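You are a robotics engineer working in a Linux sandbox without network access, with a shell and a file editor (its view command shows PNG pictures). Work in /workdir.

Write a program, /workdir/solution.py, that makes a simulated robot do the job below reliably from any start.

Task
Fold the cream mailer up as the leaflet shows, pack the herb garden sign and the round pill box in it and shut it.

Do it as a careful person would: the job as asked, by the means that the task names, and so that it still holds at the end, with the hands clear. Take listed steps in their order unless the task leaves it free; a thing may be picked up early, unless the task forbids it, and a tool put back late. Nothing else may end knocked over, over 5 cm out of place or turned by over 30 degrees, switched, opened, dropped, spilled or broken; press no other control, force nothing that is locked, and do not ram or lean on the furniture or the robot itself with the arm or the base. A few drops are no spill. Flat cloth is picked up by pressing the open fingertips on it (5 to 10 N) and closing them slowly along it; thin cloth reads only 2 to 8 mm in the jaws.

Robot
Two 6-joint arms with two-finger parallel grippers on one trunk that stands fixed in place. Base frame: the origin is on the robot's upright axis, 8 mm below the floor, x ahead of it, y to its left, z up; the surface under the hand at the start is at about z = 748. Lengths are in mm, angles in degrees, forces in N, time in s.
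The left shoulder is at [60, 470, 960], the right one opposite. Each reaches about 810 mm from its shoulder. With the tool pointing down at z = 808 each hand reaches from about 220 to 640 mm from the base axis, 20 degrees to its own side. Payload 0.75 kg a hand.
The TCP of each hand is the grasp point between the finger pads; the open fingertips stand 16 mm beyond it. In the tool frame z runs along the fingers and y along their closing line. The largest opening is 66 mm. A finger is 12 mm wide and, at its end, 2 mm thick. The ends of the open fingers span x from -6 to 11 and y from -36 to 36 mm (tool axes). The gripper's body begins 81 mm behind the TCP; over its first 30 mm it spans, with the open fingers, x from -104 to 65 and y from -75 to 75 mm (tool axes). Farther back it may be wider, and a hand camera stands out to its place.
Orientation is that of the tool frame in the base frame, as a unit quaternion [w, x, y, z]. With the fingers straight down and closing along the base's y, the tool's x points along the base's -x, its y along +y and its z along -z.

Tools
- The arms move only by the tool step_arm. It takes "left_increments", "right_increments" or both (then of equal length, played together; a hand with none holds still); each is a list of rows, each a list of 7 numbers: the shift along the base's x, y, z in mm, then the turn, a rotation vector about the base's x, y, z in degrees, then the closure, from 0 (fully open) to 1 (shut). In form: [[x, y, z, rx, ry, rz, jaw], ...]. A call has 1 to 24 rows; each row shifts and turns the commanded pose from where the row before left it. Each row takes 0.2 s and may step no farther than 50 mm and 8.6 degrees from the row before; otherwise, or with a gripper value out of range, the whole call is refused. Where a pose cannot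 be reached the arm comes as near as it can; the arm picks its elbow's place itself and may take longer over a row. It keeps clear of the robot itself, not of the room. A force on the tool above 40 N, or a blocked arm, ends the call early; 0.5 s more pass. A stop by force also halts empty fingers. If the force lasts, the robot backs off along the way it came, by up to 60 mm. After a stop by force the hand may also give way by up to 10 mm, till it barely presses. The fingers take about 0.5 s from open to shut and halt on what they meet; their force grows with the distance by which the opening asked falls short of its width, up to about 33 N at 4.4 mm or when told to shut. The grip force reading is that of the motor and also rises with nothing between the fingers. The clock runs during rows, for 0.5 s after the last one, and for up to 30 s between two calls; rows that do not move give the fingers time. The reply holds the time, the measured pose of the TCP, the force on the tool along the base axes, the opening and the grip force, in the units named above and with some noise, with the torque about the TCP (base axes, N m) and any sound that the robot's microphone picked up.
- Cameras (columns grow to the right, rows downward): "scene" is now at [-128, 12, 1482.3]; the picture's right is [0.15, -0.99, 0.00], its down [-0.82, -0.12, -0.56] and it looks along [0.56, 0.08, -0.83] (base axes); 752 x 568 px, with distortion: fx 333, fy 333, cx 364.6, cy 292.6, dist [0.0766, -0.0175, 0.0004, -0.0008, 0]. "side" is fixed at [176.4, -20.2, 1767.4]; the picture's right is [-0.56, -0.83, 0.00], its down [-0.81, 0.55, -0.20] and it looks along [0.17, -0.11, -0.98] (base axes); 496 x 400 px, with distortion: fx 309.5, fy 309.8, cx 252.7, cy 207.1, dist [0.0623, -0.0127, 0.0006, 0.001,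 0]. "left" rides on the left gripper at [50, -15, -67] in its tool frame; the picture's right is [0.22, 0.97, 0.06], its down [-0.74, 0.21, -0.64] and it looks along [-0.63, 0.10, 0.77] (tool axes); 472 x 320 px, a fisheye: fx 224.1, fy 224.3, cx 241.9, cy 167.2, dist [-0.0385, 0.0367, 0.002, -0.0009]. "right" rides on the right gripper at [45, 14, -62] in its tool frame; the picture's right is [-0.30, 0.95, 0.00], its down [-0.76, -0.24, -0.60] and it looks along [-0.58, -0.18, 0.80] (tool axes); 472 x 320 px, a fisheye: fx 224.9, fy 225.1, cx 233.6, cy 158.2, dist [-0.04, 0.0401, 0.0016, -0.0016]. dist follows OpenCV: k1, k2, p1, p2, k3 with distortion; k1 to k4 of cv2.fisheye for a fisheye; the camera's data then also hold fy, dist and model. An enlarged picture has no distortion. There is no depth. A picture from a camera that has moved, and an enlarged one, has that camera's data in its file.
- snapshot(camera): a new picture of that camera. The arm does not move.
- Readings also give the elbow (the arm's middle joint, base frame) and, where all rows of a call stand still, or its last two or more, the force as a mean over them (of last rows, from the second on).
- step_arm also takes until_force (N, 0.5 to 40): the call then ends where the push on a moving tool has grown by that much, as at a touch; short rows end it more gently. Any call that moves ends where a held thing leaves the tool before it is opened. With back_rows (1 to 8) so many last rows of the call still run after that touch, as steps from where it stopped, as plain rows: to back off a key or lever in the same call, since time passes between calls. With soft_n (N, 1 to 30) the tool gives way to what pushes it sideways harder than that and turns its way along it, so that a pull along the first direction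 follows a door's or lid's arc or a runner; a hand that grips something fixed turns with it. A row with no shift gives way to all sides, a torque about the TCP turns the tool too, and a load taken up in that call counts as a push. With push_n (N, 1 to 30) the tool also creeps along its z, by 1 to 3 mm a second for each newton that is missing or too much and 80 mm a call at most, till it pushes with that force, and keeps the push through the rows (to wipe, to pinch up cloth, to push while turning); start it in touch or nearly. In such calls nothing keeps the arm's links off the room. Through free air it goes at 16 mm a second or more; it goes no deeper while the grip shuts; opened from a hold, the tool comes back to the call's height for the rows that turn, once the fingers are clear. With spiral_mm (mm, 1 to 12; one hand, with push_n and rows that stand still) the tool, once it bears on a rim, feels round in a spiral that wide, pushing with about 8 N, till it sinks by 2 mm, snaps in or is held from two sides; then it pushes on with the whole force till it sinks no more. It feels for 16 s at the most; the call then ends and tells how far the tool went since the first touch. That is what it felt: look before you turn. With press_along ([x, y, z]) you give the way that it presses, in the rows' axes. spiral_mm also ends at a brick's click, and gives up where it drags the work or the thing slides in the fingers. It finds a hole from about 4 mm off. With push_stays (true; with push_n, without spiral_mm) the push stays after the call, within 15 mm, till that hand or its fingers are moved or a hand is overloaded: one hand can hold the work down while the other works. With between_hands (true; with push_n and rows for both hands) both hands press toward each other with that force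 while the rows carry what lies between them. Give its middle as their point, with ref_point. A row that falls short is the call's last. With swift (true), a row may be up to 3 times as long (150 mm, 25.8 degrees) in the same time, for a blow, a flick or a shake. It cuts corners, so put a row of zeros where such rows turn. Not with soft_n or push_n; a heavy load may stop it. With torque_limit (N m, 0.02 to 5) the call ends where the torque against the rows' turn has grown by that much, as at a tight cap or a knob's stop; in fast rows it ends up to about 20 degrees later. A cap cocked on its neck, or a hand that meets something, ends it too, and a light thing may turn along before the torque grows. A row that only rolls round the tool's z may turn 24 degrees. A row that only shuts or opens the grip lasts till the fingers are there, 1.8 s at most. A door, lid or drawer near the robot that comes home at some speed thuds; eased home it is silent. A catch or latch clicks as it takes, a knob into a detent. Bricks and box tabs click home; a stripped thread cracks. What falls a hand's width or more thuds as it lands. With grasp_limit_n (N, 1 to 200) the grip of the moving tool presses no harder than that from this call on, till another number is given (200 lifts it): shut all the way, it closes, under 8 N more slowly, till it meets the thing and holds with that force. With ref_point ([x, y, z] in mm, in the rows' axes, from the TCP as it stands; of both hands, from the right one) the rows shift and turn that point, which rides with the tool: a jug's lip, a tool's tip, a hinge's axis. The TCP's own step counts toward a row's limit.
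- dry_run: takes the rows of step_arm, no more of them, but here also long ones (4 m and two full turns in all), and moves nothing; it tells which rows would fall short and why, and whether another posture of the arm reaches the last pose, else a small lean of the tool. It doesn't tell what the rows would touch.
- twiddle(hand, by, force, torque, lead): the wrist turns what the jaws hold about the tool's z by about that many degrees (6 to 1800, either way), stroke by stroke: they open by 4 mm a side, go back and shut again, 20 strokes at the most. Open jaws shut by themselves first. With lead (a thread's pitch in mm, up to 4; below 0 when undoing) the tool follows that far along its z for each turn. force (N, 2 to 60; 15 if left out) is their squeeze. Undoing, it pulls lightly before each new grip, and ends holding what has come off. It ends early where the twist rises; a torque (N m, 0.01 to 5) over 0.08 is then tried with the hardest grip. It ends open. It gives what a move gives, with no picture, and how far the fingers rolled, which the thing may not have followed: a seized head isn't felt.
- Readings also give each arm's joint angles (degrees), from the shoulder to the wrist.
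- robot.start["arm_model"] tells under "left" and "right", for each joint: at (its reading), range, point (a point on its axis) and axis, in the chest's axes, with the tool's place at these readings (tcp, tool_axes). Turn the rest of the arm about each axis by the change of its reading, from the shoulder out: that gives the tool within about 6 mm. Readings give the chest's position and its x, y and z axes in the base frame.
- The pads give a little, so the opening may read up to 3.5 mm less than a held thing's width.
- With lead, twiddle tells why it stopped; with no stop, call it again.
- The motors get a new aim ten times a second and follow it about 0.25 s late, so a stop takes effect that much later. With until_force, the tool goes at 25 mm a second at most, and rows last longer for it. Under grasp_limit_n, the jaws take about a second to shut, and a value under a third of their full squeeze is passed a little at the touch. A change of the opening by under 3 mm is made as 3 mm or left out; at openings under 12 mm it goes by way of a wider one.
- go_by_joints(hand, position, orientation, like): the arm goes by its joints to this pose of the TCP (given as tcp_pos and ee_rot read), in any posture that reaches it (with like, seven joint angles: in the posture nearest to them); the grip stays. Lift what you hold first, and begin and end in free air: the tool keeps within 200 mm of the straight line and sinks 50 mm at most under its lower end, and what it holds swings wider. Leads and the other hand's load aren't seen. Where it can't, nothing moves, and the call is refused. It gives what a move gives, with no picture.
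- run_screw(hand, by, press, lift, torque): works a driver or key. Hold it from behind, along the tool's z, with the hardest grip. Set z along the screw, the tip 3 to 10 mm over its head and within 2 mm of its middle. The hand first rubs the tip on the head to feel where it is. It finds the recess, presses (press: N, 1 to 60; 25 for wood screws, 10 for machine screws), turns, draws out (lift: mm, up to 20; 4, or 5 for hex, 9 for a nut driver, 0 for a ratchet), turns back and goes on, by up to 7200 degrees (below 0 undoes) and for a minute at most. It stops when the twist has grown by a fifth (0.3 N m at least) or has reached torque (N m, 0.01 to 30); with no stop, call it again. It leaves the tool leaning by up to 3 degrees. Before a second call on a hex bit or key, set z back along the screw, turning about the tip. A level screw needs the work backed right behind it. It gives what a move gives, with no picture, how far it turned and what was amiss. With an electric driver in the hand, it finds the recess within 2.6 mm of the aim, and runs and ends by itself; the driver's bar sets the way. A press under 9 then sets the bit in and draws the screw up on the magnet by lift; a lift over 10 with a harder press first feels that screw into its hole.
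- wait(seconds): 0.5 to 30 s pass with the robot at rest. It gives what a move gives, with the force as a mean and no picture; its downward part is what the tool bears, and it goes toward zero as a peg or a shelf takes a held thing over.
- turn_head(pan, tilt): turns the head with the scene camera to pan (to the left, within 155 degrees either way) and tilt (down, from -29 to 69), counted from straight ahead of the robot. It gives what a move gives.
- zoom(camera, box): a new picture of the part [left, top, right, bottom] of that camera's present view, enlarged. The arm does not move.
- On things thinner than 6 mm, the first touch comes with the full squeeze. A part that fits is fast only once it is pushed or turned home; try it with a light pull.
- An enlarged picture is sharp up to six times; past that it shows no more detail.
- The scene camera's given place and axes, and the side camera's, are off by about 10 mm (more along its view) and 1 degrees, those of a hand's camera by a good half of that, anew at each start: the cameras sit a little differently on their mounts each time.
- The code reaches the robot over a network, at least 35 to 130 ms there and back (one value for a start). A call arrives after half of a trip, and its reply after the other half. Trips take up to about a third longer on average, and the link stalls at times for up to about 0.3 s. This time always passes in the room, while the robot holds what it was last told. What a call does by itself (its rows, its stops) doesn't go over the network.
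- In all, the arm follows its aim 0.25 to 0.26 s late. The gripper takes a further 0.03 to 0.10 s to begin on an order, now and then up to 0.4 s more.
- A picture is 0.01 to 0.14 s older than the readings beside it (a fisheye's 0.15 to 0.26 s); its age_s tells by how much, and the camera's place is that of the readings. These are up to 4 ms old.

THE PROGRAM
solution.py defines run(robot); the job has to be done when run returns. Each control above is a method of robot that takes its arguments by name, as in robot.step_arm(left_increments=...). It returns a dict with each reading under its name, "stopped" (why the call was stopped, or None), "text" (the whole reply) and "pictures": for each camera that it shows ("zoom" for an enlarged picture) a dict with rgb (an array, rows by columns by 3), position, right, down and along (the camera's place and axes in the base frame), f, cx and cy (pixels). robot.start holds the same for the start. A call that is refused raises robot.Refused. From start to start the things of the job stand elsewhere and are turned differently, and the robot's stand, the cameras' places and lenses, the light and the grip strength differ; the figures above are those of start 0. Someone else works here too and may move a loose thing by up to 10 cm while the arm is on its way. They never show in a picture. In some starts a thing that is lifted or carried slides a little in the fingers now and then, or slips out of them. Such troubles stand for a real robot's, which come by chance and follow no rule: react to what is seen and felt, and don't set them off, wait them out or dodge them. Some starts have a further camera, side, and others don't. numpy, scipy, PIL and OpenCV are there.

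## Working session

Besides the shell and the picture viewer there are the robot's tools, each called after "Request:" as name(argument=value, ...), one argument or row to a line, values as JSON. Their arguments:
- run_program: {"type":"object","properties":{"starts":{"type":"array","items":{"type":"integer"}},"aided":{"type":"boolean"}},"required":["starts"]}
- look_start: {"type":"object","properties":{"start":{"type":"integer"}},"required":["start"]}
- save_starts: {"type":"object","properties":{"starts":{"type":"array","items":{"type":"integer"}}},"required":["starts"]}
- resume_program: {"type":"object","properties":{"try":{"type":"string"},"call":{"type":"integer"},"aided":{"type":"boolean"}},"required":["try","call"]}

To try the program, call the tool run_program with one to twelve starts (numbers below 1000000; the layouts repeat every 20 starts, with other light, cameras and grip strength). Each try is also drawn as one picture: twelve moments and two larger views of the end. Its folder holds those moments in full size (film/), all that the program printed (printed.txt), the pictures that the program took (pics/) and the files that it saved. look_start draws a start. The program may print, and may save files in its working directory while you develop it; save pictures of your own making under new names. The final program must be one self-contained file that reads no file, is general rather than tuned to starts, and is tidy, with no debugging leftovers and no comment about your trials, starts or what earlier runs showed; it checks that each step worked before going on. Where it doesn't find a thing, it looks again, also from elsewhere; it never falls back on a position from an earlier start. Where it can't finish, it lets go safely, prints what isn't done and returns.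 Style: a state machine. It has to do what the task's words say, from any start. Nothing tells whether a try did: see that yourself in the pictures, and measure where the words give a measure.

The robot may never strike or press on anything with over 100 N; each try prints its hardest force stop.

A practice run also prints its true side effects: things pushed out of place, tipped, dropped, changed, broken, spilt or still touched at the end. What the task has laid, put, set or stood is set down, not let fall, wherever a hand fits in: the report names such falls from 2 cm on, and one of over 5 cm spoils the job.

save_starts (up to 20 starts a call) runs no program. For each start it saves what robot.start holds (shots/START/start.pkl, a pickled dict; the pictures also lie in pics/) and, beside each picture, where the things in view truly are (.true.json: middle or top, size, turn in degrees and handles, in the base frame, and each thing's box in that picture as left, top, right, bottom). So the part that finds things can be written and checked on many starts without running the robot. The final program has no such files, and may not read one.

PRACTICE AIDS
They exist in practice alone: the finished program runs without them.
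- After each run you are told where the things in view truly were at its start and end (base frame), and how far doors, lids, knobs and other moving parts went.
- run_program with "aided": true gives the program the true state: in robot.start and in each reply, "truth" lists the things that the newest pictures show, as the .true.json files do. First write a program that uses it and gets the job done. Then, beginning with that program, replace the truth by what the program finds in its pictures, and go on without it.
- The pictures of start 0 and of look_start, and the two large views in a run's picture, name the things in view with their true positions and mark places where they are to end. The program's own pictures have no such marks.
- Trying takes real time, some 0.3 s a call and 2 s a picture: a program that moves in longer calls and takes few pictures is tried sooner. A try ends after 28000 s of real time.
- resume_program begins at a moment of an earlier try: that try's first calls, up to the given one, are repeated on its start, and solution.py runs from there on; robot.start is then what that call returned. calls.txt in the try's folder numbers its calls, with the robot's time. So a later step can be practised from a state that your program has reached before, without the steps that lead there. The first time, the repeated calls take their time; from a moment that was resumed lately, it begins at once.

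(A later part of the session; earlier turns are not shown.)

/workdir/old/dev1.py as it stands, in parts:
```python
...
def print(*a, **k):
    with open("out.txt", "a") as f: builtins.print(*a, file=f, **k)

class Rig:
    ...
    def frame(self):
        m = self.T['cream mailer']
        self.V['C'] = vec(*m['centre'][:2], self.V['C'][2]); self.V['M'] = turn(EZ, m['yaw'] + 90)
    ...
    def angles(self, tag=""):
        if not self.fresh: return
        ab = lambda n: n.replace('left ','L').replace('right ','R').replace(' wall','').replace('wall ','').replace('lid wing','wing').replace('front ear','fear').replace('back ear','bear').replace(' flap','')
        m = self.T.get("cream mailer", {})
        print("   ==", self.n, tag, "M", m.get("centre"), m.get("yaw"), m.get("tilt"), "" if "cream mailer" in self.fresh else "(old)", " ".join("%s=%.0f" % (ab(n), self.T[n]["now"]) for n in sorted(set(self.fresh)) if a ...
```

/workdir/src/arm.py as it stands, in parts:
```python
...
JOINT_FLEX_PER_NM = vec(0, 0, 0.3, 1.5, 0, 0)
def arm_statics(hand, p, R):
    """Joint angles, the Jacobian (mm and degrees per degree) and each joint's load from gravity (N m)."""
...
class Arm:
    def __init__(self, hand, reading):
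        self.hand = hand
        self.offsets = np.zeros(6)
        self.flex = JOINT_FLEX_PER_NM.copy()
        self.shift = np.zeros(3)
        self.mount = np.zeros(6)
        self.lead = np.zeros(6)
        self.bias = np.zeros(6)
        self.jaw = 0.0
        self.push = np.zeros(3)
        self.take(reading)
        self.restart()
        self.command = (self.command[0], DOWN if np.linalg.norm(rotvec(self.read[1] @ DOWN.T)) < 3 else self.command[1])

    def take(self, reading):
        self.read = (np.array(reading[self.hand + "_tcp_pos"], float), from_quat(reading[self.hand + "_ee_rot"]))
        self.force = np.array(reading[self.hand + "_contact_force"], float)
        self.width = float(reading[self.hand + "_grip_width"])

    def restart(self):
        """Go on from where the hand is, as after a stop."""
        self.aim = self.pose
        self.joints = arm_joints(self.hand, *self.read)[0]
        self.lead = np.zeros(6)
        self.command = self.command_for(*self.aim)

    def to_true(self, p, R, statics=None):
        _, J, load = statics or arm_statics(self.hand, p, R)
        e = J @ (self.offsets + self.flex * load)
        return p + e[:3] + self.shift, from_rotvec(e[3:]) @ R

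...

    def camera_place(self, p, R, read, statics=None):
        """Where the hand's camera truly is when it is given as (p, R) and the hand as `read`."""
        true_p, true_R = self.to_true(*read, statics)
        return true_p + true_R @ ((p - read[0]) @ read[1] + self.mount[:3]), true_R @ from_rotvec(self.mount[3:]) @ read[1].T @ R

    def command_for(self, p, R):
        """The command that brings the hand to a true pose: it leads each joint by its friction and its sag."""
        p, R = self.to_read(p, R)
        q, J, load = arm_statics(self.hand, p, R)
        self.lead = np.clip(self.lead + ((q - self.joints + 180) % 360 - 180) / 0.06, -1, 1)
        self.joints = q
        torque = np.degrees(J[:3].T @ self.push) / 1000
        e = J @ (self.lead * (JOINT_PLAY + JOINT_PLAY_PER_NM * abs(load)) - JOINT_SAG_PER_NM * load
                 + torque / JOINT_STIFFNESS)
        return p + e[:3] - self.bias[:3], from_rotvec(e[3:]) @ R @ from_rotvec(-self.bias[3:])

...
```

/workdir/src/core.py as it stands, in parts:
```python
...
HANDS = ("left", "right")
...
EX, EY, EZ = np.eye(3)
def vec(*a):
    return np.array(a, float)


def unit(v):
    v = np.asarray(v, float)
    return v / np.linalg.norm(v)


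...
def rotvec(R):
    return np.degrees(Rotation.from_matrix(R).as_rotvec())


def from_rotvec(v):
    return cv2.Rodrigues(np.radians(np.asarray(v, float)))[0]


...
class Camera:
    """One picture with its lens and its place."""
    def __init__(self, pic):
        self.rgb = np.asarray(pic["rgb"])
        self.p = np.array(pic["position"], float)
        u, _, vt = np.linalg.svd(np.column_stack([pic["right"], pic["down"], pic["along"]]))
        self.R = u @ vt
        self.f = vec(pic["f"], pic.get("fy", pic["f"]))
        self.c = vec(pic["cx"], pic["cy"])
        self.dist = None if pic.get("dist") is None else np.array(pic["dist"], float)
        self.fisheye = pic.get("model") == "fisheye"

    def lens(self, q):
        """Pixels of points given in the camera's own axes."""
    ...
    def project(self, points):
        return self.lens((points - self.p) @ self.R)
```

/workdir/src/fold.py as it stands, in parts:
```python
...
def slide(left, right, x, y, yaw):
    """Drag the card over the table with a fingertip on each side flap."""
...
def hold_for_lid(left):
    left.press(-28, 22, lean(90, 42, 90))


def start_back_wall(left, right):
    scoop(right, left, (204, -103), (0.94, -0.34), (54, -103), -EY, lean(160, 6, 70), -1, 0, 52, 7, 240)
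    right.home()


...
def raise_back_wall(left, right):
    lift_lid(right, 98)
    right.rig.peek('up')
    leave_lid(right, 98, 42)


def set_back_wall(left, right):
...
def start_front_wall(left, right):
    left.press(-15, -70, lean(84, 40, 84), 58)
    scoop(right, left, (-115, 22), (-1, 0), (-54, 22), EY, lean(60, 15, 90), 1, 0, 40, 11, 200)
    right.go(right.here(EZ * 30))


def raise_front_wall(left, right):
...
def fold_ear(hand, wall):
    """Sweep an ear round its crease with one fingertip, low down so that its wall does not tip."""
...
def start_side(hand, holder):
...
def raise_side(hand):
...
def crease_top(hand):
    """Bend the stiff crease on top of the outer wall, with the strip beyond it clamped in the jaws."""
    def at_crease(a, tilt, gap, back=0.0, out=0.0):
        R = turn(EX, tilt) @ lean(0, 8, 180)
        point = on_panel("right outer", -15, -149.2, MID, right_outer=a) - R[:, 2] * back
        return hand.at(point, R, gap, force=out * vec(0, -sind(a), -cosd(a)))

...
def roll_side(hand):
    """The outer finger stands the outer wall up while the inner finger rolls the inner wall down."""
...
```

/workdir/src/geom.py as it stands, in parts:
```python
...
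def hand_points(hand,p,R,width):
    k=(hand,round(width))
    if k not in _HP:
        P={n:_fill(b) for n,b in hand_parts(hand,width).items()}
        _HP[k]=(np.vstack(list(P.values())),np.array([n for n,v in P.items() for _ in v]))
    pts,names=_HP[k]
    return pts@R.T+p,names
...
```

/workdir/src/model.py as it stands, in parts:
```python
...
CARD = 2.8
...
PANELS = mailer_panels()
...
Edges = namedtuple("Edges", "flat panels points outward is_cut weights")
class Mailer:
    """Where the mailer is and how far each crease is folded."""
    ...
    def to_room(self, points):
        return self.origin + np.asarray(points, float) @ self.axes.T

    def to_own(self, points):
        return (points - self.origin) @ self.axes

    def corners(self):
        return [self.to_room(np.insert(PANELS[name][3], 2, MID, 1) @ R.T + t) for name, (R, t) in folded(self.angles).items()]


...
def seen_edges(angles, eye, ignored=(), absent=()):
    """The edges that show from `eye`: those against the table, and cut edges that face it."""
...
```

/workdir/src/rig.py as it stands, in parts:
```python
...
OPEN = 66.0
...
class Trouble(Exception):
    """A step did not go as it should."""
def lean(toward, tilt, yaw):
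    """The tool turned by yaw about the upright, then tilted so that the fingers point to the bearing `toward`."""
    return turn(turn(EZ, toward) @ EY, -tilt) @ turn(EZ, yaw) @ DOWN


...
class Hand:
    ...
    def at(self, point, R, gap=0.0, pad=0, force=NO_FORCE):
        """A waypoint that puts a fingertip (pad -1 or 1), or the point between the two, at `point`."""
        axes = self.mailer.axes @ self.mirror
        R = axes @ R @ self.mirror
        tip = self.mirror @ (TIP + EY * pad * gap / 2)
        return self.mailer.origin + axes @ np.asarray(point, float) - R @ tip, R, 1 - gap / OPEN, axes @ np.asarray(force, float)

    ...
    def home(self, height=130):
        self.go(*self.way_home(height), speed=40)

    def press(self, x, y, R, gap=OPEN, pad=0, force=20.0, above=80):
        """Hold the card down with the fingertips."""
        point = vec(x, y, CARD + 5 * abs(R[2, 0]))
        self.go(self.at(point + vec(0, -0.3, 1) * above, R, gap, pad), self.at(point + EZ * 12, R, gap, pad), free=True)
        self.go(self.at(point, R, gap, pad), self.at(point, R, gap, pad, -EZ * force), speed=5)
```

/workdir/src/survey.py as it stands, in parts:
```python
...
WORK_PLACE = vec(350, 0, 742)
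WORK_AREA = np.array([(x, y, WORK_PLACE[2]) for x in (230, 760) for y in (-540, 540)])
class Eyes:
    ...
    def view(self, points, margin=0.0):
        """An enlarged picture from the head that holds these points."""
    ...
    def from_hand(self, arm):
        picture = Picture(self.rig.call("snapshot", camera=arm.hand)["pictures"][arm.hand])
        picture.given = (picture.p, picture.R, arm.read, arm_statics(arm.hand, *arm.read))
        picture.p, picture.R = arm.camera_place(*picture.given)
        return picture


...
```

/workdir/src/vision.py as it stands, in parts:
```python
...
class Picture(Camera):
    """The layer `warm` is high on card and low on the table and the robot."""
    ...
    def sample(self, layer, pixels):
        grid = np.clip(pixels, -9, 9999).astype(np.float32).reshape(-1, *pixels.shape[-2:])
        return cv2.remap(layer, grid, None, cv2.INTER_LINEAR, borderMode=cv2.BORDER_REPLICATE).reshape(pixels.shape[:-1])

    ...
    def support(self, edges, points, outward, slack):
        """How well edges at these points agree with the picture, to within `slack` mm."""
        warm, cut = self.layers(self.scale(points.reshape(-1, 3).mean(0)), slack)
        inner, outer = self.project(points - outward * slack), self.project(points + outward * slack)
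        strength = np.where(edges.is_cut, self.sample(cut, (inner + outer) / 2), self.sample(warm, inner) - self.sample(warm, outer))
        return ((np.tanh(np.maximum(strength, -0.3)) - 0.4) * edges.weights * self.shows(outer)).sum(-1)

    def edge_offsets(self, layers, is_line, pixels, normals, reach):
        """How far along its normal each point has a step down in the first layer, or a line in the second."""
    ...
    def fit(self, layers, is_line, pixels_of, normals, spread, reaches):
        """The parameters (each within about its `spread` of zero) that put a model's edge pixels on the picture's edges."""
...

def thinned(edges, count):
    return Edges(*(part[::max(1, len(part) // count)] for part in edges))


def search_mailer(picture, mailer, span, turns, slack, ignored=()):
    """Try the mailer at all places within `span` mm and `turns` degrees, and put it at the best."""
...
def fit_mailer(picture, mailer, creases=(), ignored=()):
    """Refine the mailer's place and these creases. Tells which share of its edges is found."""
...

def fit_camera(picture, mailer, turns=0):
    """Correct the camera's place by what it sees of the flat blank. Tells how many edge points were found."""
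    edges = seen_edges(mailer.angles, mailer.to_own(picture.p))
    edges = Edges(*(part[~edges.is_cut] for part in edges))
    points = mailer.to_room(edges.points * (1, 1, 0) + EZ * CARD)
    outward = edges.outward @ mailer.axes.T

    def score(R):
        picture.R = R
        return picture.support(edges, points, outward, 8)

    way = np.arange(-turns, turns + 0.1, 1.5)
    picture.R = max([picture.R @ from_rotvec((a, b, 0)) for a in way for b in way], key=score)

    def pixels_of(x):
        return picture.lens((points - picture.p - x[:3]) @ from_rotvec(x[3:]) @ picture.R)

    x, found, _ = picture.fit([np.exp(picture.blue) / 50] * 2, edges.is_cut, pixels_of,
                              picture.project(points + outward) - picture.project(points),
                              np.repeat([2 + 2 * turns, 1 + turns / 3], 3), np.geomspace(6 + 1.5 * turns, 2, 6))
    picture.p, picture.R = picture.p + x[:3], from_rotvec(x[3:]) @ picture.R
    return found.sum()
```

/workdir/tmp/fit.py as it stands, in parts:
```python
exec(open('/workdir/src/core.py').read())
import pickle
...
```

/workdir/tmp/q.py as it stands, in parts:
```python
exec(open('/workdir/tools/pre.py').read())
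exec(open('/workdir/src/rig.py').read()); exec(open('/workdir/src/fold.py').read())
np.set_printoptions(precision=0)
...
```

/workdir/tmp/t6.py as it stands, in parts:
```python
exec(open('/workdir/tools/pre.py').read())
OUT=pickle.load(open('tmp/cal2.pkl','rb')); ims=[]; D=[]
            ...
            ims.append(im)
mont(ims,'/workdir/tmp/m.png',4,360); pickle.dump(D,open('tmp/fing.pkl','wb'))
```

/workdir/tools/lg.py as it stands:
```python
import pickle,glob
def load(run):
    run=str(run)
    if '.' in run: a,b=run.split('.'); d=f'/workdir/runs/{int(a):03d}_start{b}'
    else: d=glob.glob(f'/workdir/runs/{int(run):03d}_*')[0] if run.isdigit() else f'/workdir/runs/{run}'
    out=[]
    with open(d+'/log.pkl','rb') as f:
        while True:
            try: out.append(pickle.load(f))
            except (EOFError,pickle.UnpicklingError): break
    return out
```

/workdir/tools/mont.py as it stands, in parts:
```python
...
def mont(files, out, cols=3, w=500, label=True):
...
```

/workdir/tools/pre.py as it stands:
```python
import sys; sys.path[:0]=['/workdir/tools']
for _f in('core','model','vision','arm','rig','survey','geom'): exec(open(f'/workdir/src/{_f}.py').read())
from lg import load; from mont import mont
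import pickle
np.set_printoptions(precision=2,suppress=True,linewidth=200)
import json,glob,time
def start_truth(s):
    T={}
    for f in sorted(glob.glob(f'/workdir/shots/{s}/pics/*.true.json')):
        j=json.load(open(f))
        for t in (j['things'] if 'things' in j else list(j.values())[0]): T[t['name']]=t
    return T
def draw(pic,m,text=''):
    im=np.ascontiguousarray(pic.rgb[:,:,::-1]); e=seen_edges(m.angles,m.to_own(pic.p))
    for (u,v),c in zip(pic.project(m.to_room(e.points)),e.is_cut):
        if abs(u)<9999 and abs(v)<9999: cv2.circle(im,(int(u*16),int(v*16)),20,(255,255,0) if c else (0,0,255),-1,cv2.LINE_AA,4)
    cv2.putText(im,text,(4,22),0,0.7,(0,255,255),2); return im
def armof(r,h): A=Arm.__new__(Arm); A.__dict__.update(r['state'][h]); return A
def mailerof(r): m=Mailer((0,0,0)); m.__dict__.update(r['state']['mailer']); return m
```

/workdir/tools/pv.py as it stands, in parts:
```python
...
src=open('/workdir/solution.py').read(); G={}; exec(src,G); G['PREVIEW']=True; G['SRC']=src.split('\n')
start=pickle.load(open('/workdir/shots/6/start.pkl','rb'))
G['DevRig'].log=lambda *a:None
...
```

View /workdir/tmp/m.png

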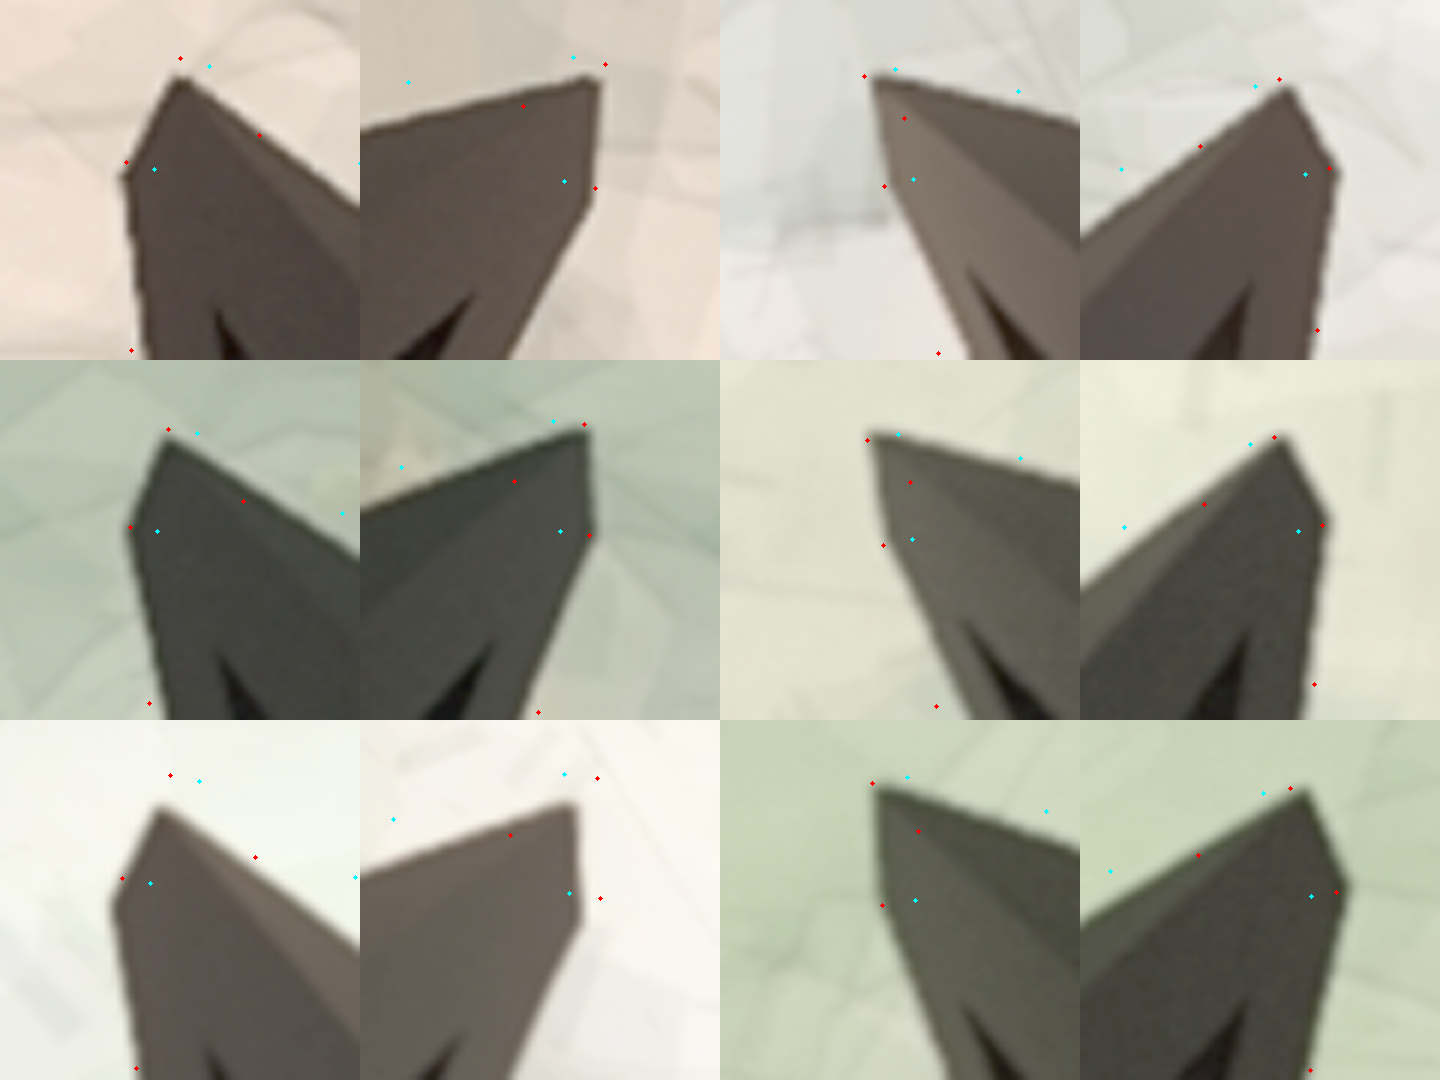

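```bash
cd /workdir && cat > tmp/t7.py <<'E'
exec(open('/workdir/tools/pre.py').read())
D=pickle.load(open('tmp/fing.pkl','rb')); pics=[]
for run,h,d in D: p=Picture.__new__(Picture); p.__dict__.update(d); pics.append(p)
def model(g):
    segs=[((-11+g[0],33,-10),(-1,33,16),(-1,-1,0),10),((-1,33,16),(9,33,16),(0,-1,1),5),((9,34+g[1],16),(16,44+g[2],-10),(1,1,1),10)]
    P=[];N=[]
    for s in (1,-1):
        for a,b,n,k in segs:
            for q in np.linspace(a,b,k+2)[1:-1]: P.append(q*(1,s,1)); N.append(unit(np.subtract(b,a))*(s,1,s))
    return np.array(P),np.array(N)
g=np.zeros(3); X=np.zeros((len(pics),3))
for reach in (10,6,3,2):
    obs=[]
    for p,x in zip(pics,X):
        P,T=model(g); px=p.project(P+x); t=p.project(P+x+T)-px; n=np.c_[t[:,1],-t[:,0]]; n/=np.linalg.norm(n,axis=1)[:,None]
        f,o=p.edge_offsets([-np.exp(p.green)/50]*2,np.zeros(len(P),bool),px,n,reach); obs.append((f,px+n*o[:,None],n))
    def res(u): return np.concatenate([((p.project(model(u[:3])[0]+x)-e)*n).sum(1)[f]+u[3] for p,x,(f,e,n) in zip(pics,u[4:].reshape(-1,3),obs)])
    r=least_squares(res,np.r_[g,0,X.ravel()],loss='soft_l1'); g=r.x[:3]; X=r.x[4:].reshape(-1,3); print(len(r.fun),r.fun.std(),r.x[:4])
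print(X,X.mean(0),X.std(0))
E
python3 tmp/t7.py
```

```text
577 0.7513238662494395 [ 6.55  3.63  0.17 -1.03]
600 0.5914159013895379 [ 5.84  3.06  0.05 -1.08]
587 0.5649765565413192 [ 5.72  3.03  0.05 -1.09]
497 0.49591307443912114 [ 5.42  3.18  0.15 -1.24]
[[ -2.18  -0.02   1.18]
 [ -2.1    0.59   2.69]
 [ -2.25   0.34   2.44]
 [ -1.76   1.19   3.16]
 [ -2.18   0.06   2.4 ]
 [ -1.77   0.45   3.63]
 [  2.57  -3.86 -12.63]
 [ -1.96   1.43  -1.18]
 [ -2.4   -1.    -0.36]
 [ -2.66   0.03   4.07]
 [ -0.97  -0.11   1.15]
 [ -1.81   0.54   0.94]] [-1.62 -0.03  0.63] [1.33 1.3  4.27]
```

```bash
cd /workdir && cat > tmp/t7.py <<'E'
exec(open('/workdir/tools/pre.py').read())
D=pickle.load(open('tmp/fing.pkl','rb')); pics=[]
for run,h,d in D: p=Picture.__new__(Picture); p.__dict__.update(d); pics.append(p)
del pics[6]
def model(g):
    segs=[((-7+g[0],33+g[4],-4),(-1+g[3],33+g[4],16),8),((-1+g[3],33+g[4],16),(9,33+g[4],16),5),((9,34+g[1],16),(14.6,42+g[2],-4),8)]
    P=[];N=[]
    for s in (1,-1):
        for a,b,k in segs:
            for q in np.linspace(a,b,k+2)[1:-1]: P.append(q*(1,s,1)); N.append(unit(np.subtract(b,a))*(s,1,s))
    return np.array(P),np.array(N)
g=np.zeros(5); X=np.zeros((len(pics),3))
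for reach in (10,6,3,2):
    obs=[]
    for p,x in zip(pics,X):
        P,T=model(g); px=p.project(P+x); t=p.project(P+x+T)-px; n=np.c_[t[:,1],-t[:,0]]; n/=np.linalg.norm(n,axis=1)[:,None]
        f,o=p.edge_offsets([-np.exp(p.green)/50]*2,np.zeros(len(P),bool),px,n,reach); obs.append((f,px+n*o[:,None],n))
    def res(u): return np.r_[np.concatenate([((p.project(model(u[:5])[0]+x)-e)*n).sum(1)*f for p,x,(f,e,n) in zip(pics,u[5:].reshape(-1,3),obs)]),u[5:]*0.1]
    r=least_squares(res,np.r_[g,X.ravel()],loss='soft_l1'); g=r.x[:5]; X=r.x[5:].reshape(-1,3); print(len(r.fun),r.fun.std(),g)
print(X,X.mean(0),X.std(0)); print(r.fun[:-33].reshape(11,2,-1).mean(0))
E
python3 tmp/t7.py
```

```text
495 0.5449095118185374 [ 4.16  3.97  0.59  1.41 -0.53]
495 0.505177931906193 [ 3.95  2.98  0.14  1.35 -0.37]
495 0.5004276305489282 [ 3.87  2.74 -0.04  1.26 -0.36]
495 0.4770949468716212 [ 3.82  2.76 -0.03  1.27 -0.36]
[[-1.84 -0.17 -1.05]
 [-1.48  1.17 -0.6 ]
 [-1.98  0.13 -0.62]
 [-1.39  1.59  0.22]
 [-1.73 -0.11 -0.06]
 [-1.1   0.89  0.23]
 [-1.68  1.6  -3.38]
 [-2.18 -1.16 -2.58]
 [-2.15  0.55  1.23]
 [-0.74 -0.51 -0.95]
 [-1.4   0.58 -1.44]] [-1.61  0.42 -0.82] [0.42 0.83 1.25]
[[ 0.35  0.24  0.28  0.24  0.11  0.05 -0.05 -0.06 -0.23 -0.22 -0.19 -0.21 -0.13  0.02  0.07  0.08  0.06  0.08  0.1   0.14  0.05]
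 [ 0.14  0.06  0.04  0.09  0.02 -0.01  0.02 -0.06 -0.15 -0.13 -0.1  -0.19 -0.14 -0.18 -0.13 -0.12 -0.09 -0.05  0.01 -0.01  0.03]]
```

```bash
cd /workdir && python3 - <<'E'
s=open('src/vision.py').read()
i=s.index("def fit_camera")
s=s[:i]+'''def fit_camera(picture, mailer):
    """Correct the camera's place by what it sees of the flat blank. Tells how many edge points were found."""
    edges = seen_edges(mailer.angles, mailer.to_own(picture.p))
    edges = Edges(*(part[~edges.is_cut] for part in edges))
    points, outward = mailer.to_room(edges.points * (1, 1, 0) + EZ * CARD), edges.outward @ mailer.axes.T
    p, R, fits = picture.p, picture.R, []

    def score(turned):
        picture.p, picture.R = p, turned
        return picture.support(edges, points, outward, 8)

    for doubt in (0, 3, 9):
        way = np.arange(-doubt, doubt + 0.1, 1.5)
        picture.R = max([R @ from_rotvec((a, b, 0)) for a in way for b in way], key=score)
        found = picture.settle(np.exp(picture.blue) / 50, points, outward, 2 + 2 * doubt, 1 + doubt / 3, 6 + 2 * doubt)
        fits.append((found, picture.p, picture.R))
    found, picture.p, picture.R = max(fits, key=lambda fit: fit[0])
    return found


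def fit_fingers(picture):
    """Correct a hand camera's place, given in the tool's frame, by the outline of the open fingertips."""
    sides = (((-4.8, 32.7, -4.5), (-1.3, 32.7, 15.5)), ((-1.3, 32.7, 15.5), (7.4, 32.7, 15.5)), ((7.4, 36.7, 15.5), (13, 42, -4.5)))
    points, outward = [], []
    for s in (1, -1):
        for a, b in np.array(sides) * (1, s, 1):
            points += list(np.linspace(a, b, 9)[1:-1])
            outward += [s * unit(np.cross(b - a, a - picture.p))] * 7
    return picture.settle(-np.exp(picture.green) / 50, np.array(points), np.array(outward), 5, 0.3, 12)
'''
s=s.replace('''

def thinned(''','''
    def settle(self, layer, points, outward, millimetres, degrees, reach):
        """Shift and turn the camera, by about so much at most, till these edge points lie on steps of the layer."""
        def pixels_of(x):
            return self.lens((points - self.p - x[:3]) @ from_rotvec(x[3:]) @ self.R)

        x, found, _ = self.fit((layer, layer), np.zeros(len(points), bool), pixels_of, self.project(points + outward) - self.project(points),
                               np.repeat([millimetres, degrees], 3), np.geomspace(reach, 2, 6))
        self.p, self.R = self.p + x[:3], from_rotvec(x[3:]) @ self.R
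        return found.sum()


def thinned(''')
open('src/vision.py','w').write(s)

s=open('src/arm.py').read()
i=s.index("    def camera_place"); j=s.index("    def command_for")
s=s[:i]+'''    def camera_place(self, p, R):
        """Where the hand's camera is when the hand is truly at (p, R)."""
        return p + R @ self.mount[0], R @ self.mount[1]

'''+s[j:]
s=s.replace("        self.mount = np.zeros(6)\n","")
s=s.replace("""        self.take(reading)
        self.restart()
""","""        self.take(reading)
        camera, (p, R) = Camera(reading["pictures"][hand]), self.read
        self.mount = self.given_mount = ((camera.p - p) @ R, R.T @ camera.R)
        self.restart()
""")
open('src/arm.py','w').write(s)

s=open('src/survey.py').read()
i=s.index("        picture.given =")
s=s[:i]+'''        picture.p, picture.R = arm.camera_place(*arm.pose)
        return picture


# The fingertips' place and the hand's lean for each calibration picture.
CALIBRATION_POSES = (((0, -230, 150), (90, 10, 90)), ((-40, -130, 120), (90, 10, 0)), ((0, -200, 80), (90, 20, 60)),
                     ((-40, -120, 55), (60, 10, 10)), ((130, -140, 55), (120, 15, 70)), ((20, -110, 70), (90, 48, 90)),
                     ((0, -230, 55), (90, 35, 100)), ((-50, -150, 50), (60, 12, 110)), ((70, -210, 50), (90, 6, 170)),
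                     ((90, -110, 50), (0, 17, 180)))
# How far off they may be: the camera's mount, the joints' zeros, the shoulder's place, the joints' flex.
ARM_SPREAD = np.repeat([6, 0.6, 3, 2, 0.6], [3, 3, 6, 3, 6])
BLANK_SPREAD = vec(30, 30, 20, 3)
Sighting = namedtuple("Sighting", "arm read statics p R")


def solve_arms(arms, mailer, sightings, mounts_known=False):
    """Fit the arms' errors and the blank's place to where the hands' cameras stood in the blank's frame."""
    place = np.r_[mailer.origin, mailer.yaw]

    def misfits(x):
        mailer.origin, (mailer.yaw,) = np.split(place + x[:4] * BLANK_SPREAD, [3])
        for arm, own in zip(arms, x[4:].reshape(2, -1)):
            shift, spin, arm.offsets, arm.shift, flex = np.split(own * ARM_SPREAD, [3, 6, 12, 15])
            arm.flex = JOINT_FLEX_PER_NM + flex
            if not mounts_known:
                arm.mount = arm.given_mount[0] + shift, from_rotvec(spin) @ arm.given_mount[1]
        axes, rows = mailer.axes, [x]
        for seen in sightings:
            p, R = seen.arm.camera_place(*seen.arm.to_true(*seen.read, seen.statics))
            rows += [mailer.origin + axes @ (seen.p + 100 * seen.R[:, 2]) - p - 100 * R[:, 2], 3 * rotvec(axes @ seen.R @ R.T)]
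        return np.concatenate(rows)

    x = np.zeros(4 + 2 * len(ARM_SPREAD))
    for _ in range(3):
        rest = misfits(x)
        slopes = np.column_stack([(misfits(x + nudge) - rest) * 100 for nudge in np.eye(len(x)) / 100])
        x = x - np.linalg.lstsq(slopes, rest, rcond=None)[0]
    return abs(misfits(x)[len(x):]).reshape(-1, 6).max(1)


def calibrate(rig, eyes, mailer):
    scene = mailer.to_own(eyes.scene.p), mailer.axes.T @ eyes.scene.R
    arms, sightings, shots = list(rig.arms.values()), [], {name: [] for name in HANDS}

    def solve(**options):
        while (misfits := solve_arms(arms, mailer, sightings, **options)).max(initial=0) > 3:
            rig.note('drop', misfits.max())
            del sightings[np.argmax(misfits)]
        eyes.scene.p, eyes.scene.R = mailer.to_room(scene[0]), mailer.axes @ scene[1]
        for arm in arms:
            arm.aim = arm.pose
        return misfits

    for point, way in CALIBRATION_POSES:
        place = Mailer((WORK_PLACE[0], np.clip(mailer.origin[1] / 3, -40, 40), mailer.origin[2]))
        rig.move({name: [Hand(rig, place, name).at(point, lean(*way), OPEN)] * 2 for name in HANDS}, 40)
        for arm in arms:
            picture = eyes.from_hand(arm)
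            shots[arm.hand].append(picture)
            if fit_camera(picture, mailer) > 60:
                sightings.append(Sighting(arm, arm.read, arm_statics(arm.hand, *arm.read), mailer.to_own(picture.p), mailer.axes.T @ picture.R))
        solve()
    for arm in arms:
        steady = Picture({**shots[arm.hand][0].data, "rgb": np.mean([shot.rgb for shot in shots[arm.hand]], 0)})
        steady.p, steady.R = arm.mount
        if fit_fingers(steady) < 30 or sum(seen.arm is arm for seen in sightings) < 7:
            raise Trouble("the %s hand's camera does not see enough to calibrate the arm" % arm.hand)
        rig.note(arm.hand, steady.p - arm.mount[0])
        arm.mount = steady.p, steady.R
    rig.note('calibrated', solve(mounts_known=True), mailer.origin, mailer.yaw)
'''
open('src/survey.py','w').write(s)
s=open('src/core.py').read()
s=s.replace("""        self.rgb = np.asarray(pic["rgb"])""","""        self.data, self.rgb = pic, np.asarray(pic["rgb"])""")
open('src/core.py','w').write(s)
E
cat > tmp/t5.py <<'E'
exec(open('/workdir/tools/pre.py').read())
np.set_printoptions(precision=1)
class Replay(Rig):
    def __init__(s,run):
        s.L=iter([r for r in load(run) if r['call']!='mark']); st=pickle.load(open(f"/workdir/shots/{run.split('.')[1]}/start.pkl",'rb')); s.arms={h:Arm(h,st) for h in HANDS}
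    def call(s,name,**k):
        for r in s.L:
            if 'left_tcp_pos' in r:
                for a in s.arms.values(): a.take(r)
            if r['call']==name: return r
        raise Trouble('end')
    def move(s,*a,**k): pass
    def note(s,*a): print('  ',*a)
OUT={}
for run in ('51.6','51.11','51.14','51.18','51.19','51.7'):
    g=Replay(run); m=Mailer(WORK_PLACE); eyes=Eyes(g); top=eyes.view(WORK_AREA); t=start_truth(run[3:])['cream mailer']; print(run,t['centre'],t['foot_top_z'],t['yaw']+90)
    search_mailer(top,m,240,180,12); search_mailer(top,m,16,6,4); fit_mailer(top,m)
    pic=eyes.view(np.vstack(m.corners()),15); fit_camera(pic,m); eyes.scene.p,eyes.scene.R=pic.p,pic.R; H=[]
    try:
        calibrate(g,eyes,m)
        for h in ('right','left'): H.append(eyes.from_hand(g.arms[h]).__dict__)
    except Trouble as e: print(e)
    top.p,top.R=eyes.scene.p,eyes.scene.R; OUT[run]=(top.__dict__,m.__dict__,H)
pickle.dump(OUT,open('tmp/cal2.pkl','wb'))
E
python3 tmp/t5.py
```

```text
51.6 [364.0, 24.0, 747.0] [745.0, 748.0] -1.0
   left [-0.   0.2  0.2]
   right [-0.4 -1.3  1.2]
   calibrated [0.5 1.  0.8 1.  0.6 1.  0.5 1.2 0.6 0.6 0.6 1.1 0.5 0.4 0.6 0.8 0.5 1.3 1.  0.9] [367.9  24.8 743.3] -0.33956708275231406
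51.11 [382.0, -139.0, 750.0] [749.0, 752.0] -29.0
   left [ 0.1  0.5 -0.3]
   right [-0.2 -0.6 -0.9]
   calibrated [0.6 0.2 0.9 0.6 0.5 0.6 0.5 0.9 0.5 0.4 0.8 0.4 0.5 0.4 0.6 0.6 0.3 0.6 0.7 0.9] [ 383.9 -139.   747.6] -29.45160863943342
51.14 [339.0, 142.0, 734.0] [732.0, 735.0] -3.0
   left [0.  0.3 2.5]
   right [-0.3 -0.9  1.1]
   calibrated [0.5 1.  0.7 0.8 0.9 0.8 0.7 0.9 0.7 1.  1.2 0.6 0.5 0.7 0.4 0.8 0.4 0.8 0.3 0.9] [332.2 145.7 732.4] -2.6109656337810923
51.18 [324.0, 131.0, 735.0] [733.0, 736.0] 50.0
   left [0.8 0.9 2. ]
   right [ 0.9 -0.4 -1.2]
   calibrated [1.  1.1 1.  0.9 0.6 1.2 1.1 0.8 1.3 0.9 1.  0.4 1.1 0.5 0.6 0.7 1.  1.1 1.7 0.8] [326.6 132.9 731.5] 50.73122115444574
51.19 [261.0, -113.0, 732.0] [731.0, 734.0] -4.0
   left [-0.  -0.2  0. ]
   right [-0.1 -0.5 -0.1]
   calibrated [0.4 0.3 1.3 0.9 0.9 0.4 0.9 0.8 2.7 1.7 0.5 0.5 0.6 0.5 0.9 1.  0.7 0.6 0.8 0.7] [ 261.1 -113.5  729.2] -3.8645811495431213
51.7 [231.0, -102.0, 739.0] [737.0, 740.0] 0.0
end
```

```bash
cd /workdir && cat > tmp/t8.py <<'E'
exec(open('/workdir/tools/pre.py').read())
OUT=pickle.load(open('tmp/cal2.pkl','rb')); ims=[]
def P(d): p=Picture.__new__(Picture); p.__dict__.update(d); return p
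for run,(top,md,H) in OUT.items():
    pic=P(top); z=md['origin'][2]
    G=np.stack([*np.mgrid[820:140:-2,620:-620:-2],np.full((340,620),z)],-1).astype(float)
    px=pic.project(G); g=pic.green-(pic.red+pic.blue)/2; t=pic.sample(g,px)
    print(run,np.percentile(t,[10,30,50,70,80,90]))
    if run in('51.14','51.18','51.7'):
        ims.append(np.dstack([pic.sample(pic.rgb[:,:,c],px) for c in (2,1,0)])); ims.append(cv2.cvtColor(np.clip(t*700+80,0,255).astype(np.uint8),cv2.COLOR_GRAY2BGR))
mont(ims,'/workdir/tmp/m.png',2,620); ims=[]
for run,(top,md,H) in OUT.items():
    for h in H:
      if run!='51.6':
        pic=P(h); g=pic.green-(pic.red+pic.blue)/2
        ims+=[pic.rgb[:,:,::-1],cv2.cvtColor(np.clip(g*700+80,0,255).astype(np.uint8),cv2.COLOR_GRAY2BGR)]
mont(ims,'/workdir/tmp/m2.png',4,330)
E
python3 tmp/t8.py
```

```text
51.6 [-0.04  0.01  0.11  0.13  0.13  0.14]
51.11 [-0.04  0.01  0.08  0.13  0.14  0.15]
51.14 [0.   0.04 0.14 0.16 0.16 0.17]
51.18 [-0.02  0.03  0.15  0.16  0.16  0.17]
51.19 [0.01 0.06 0.14 0.15 0.15 0.16]
51.7 [-0.02  0.01  0.07  0.09  0.1   0.1 ]
```

View /workdir/tmp/m.png

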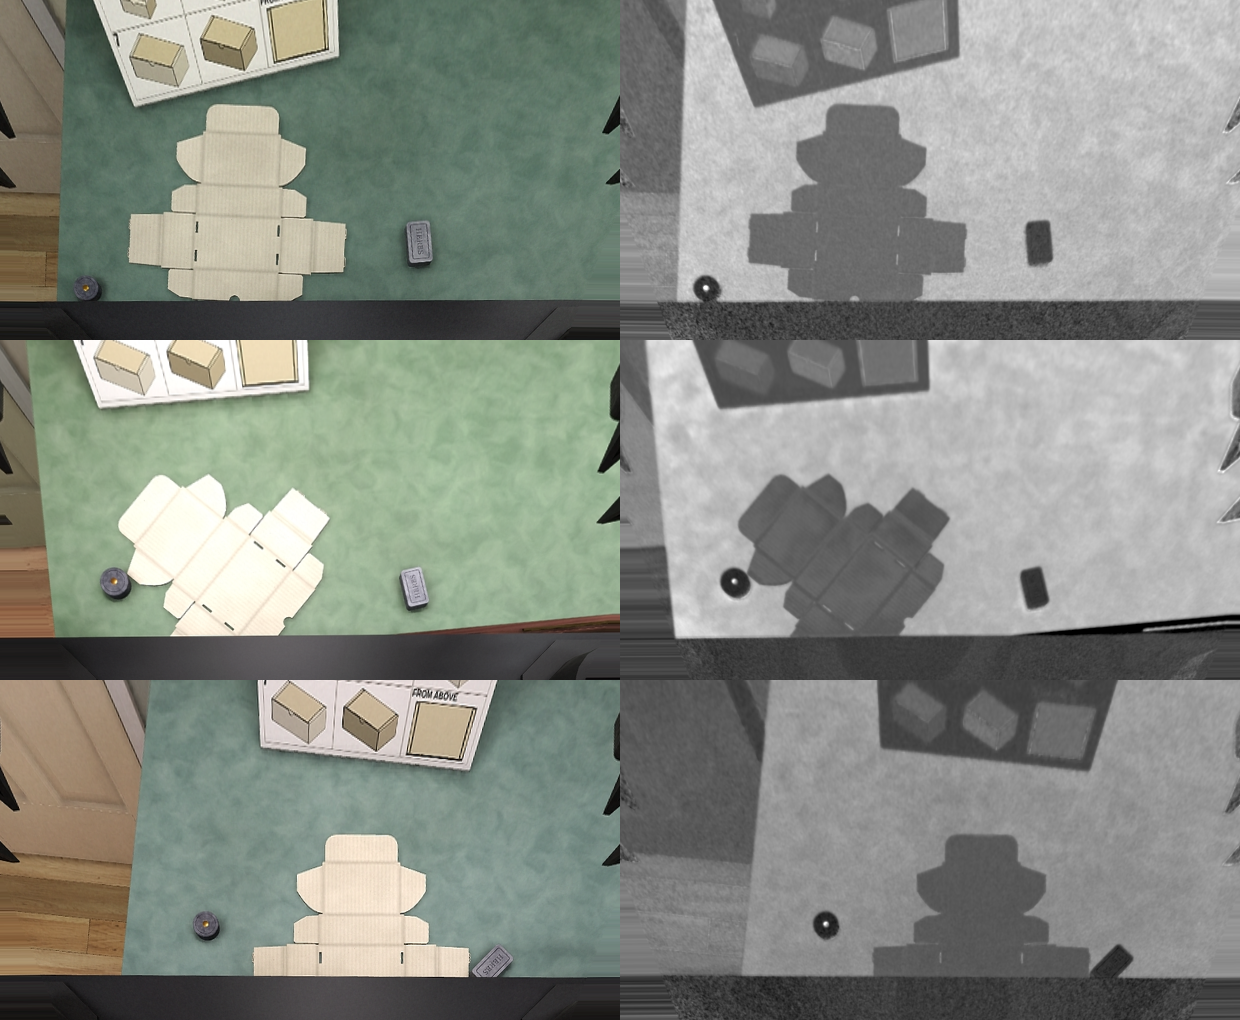

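View /workdir/tmp/m2.png

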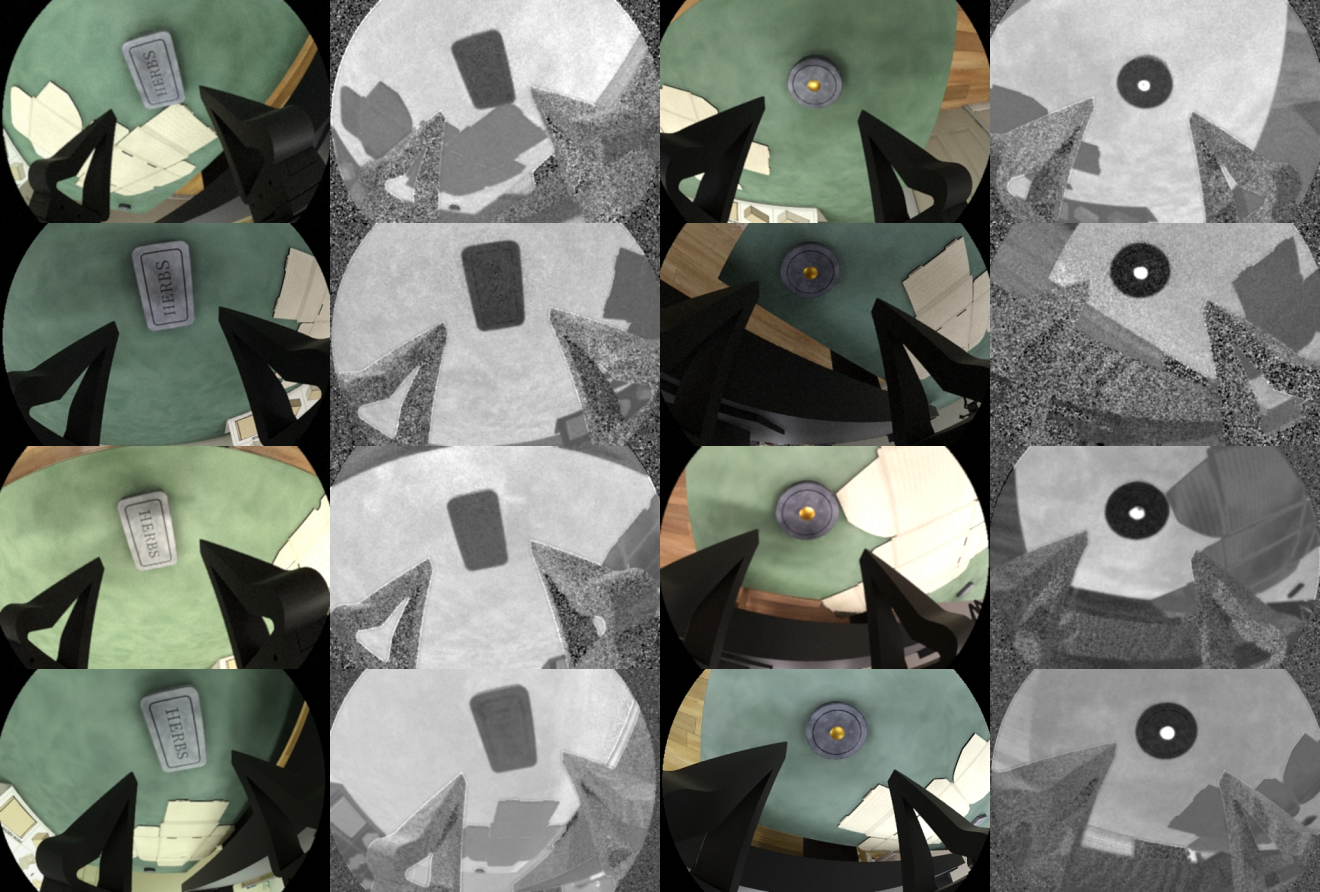

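```bash
cd /workdir && cat > tmp/lanes.py <<'E'
exec(open('/workdir/tools/pre.py').read()); exec(open('/workdir/src/fold.py').read())
st=pickle.load(open('/workdir/shots/6/start.pkl','rb')); m=Mailer((380,-30,745)); LOW=[]
class G(Rig):
    def __init__(s): s.arms={h:Arm(h,st) for h in HANDS}
    def peek(s,*a): pass
    def move(s,paths,speed=30,free=False,**o):
        for h,p in paths.items():
            a=s.arms[h]
            for p,R,j,f in s.rows(a,p,min(speed,10)):
                q=m.to_own(hand_points(h,p,R,66*(1-j))[0]); LOW.append(q[q[:,2]<40]); a.aim=(p,R); a.jaw=j
g=G(); L,R=Hand(g,m,'left'),Hand(g,m,'right'); ims=[]
def show(t):
    im=np.full((500,800,3),255,np.uint8); q=np.vstack(LOW); LOW.clear()
    for lim,c in((40,(220,220,220)),(28,(0,200,255)),(21,(0,0,255))):
        for x,y,z in q[q[:,2]<lim]: cv2.circle(im,(int(400-y),int(300-x)),2,c,-1)
    for n,v in PANELS.items(): cv2.polylines(im,[np.int32((400,300)-v[3][:,::-1])],True,(0,0,0))
    for k in range(-400,401,100): cv2.line(im,(400+k,0),(400+k,500),(255,150,0)); cv2.line(im,(0,300+k),(800,300+k),(255,150,0))
    cv2.putText(im,t,(4,22),0,0.8,(0,0,0),2); ims.append(im)
L.home();R.home();LOW.clear()
slide(L,R,380,-30,0); hold_for_lid(L); start_back_wall(L,R); m.angles['back']=5; raise_back_wall(L,R); m.angles['back']=36; set_back_wall(L,R); L.home(); m.angles['back']=70; show('back')
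start_front_wall(L,R); m.angles['front']=11; raise_front_wall(L,R); L.home(); m.angles['front']=70
L.press(0,-118,lean(90,40,90)); fold_ear(R,'back'); fold_ear(R,'front'); L.home(60); R.home(60); start_side(R,L); raise_side(R); m.angles['right outer']=44; crease_top(R); roll_side(R); show('rest')
mont(ims,'/workdir/tmp/m.png',2,700)
E
python3 tmp/lanes.py
```

```text
(no output)
```

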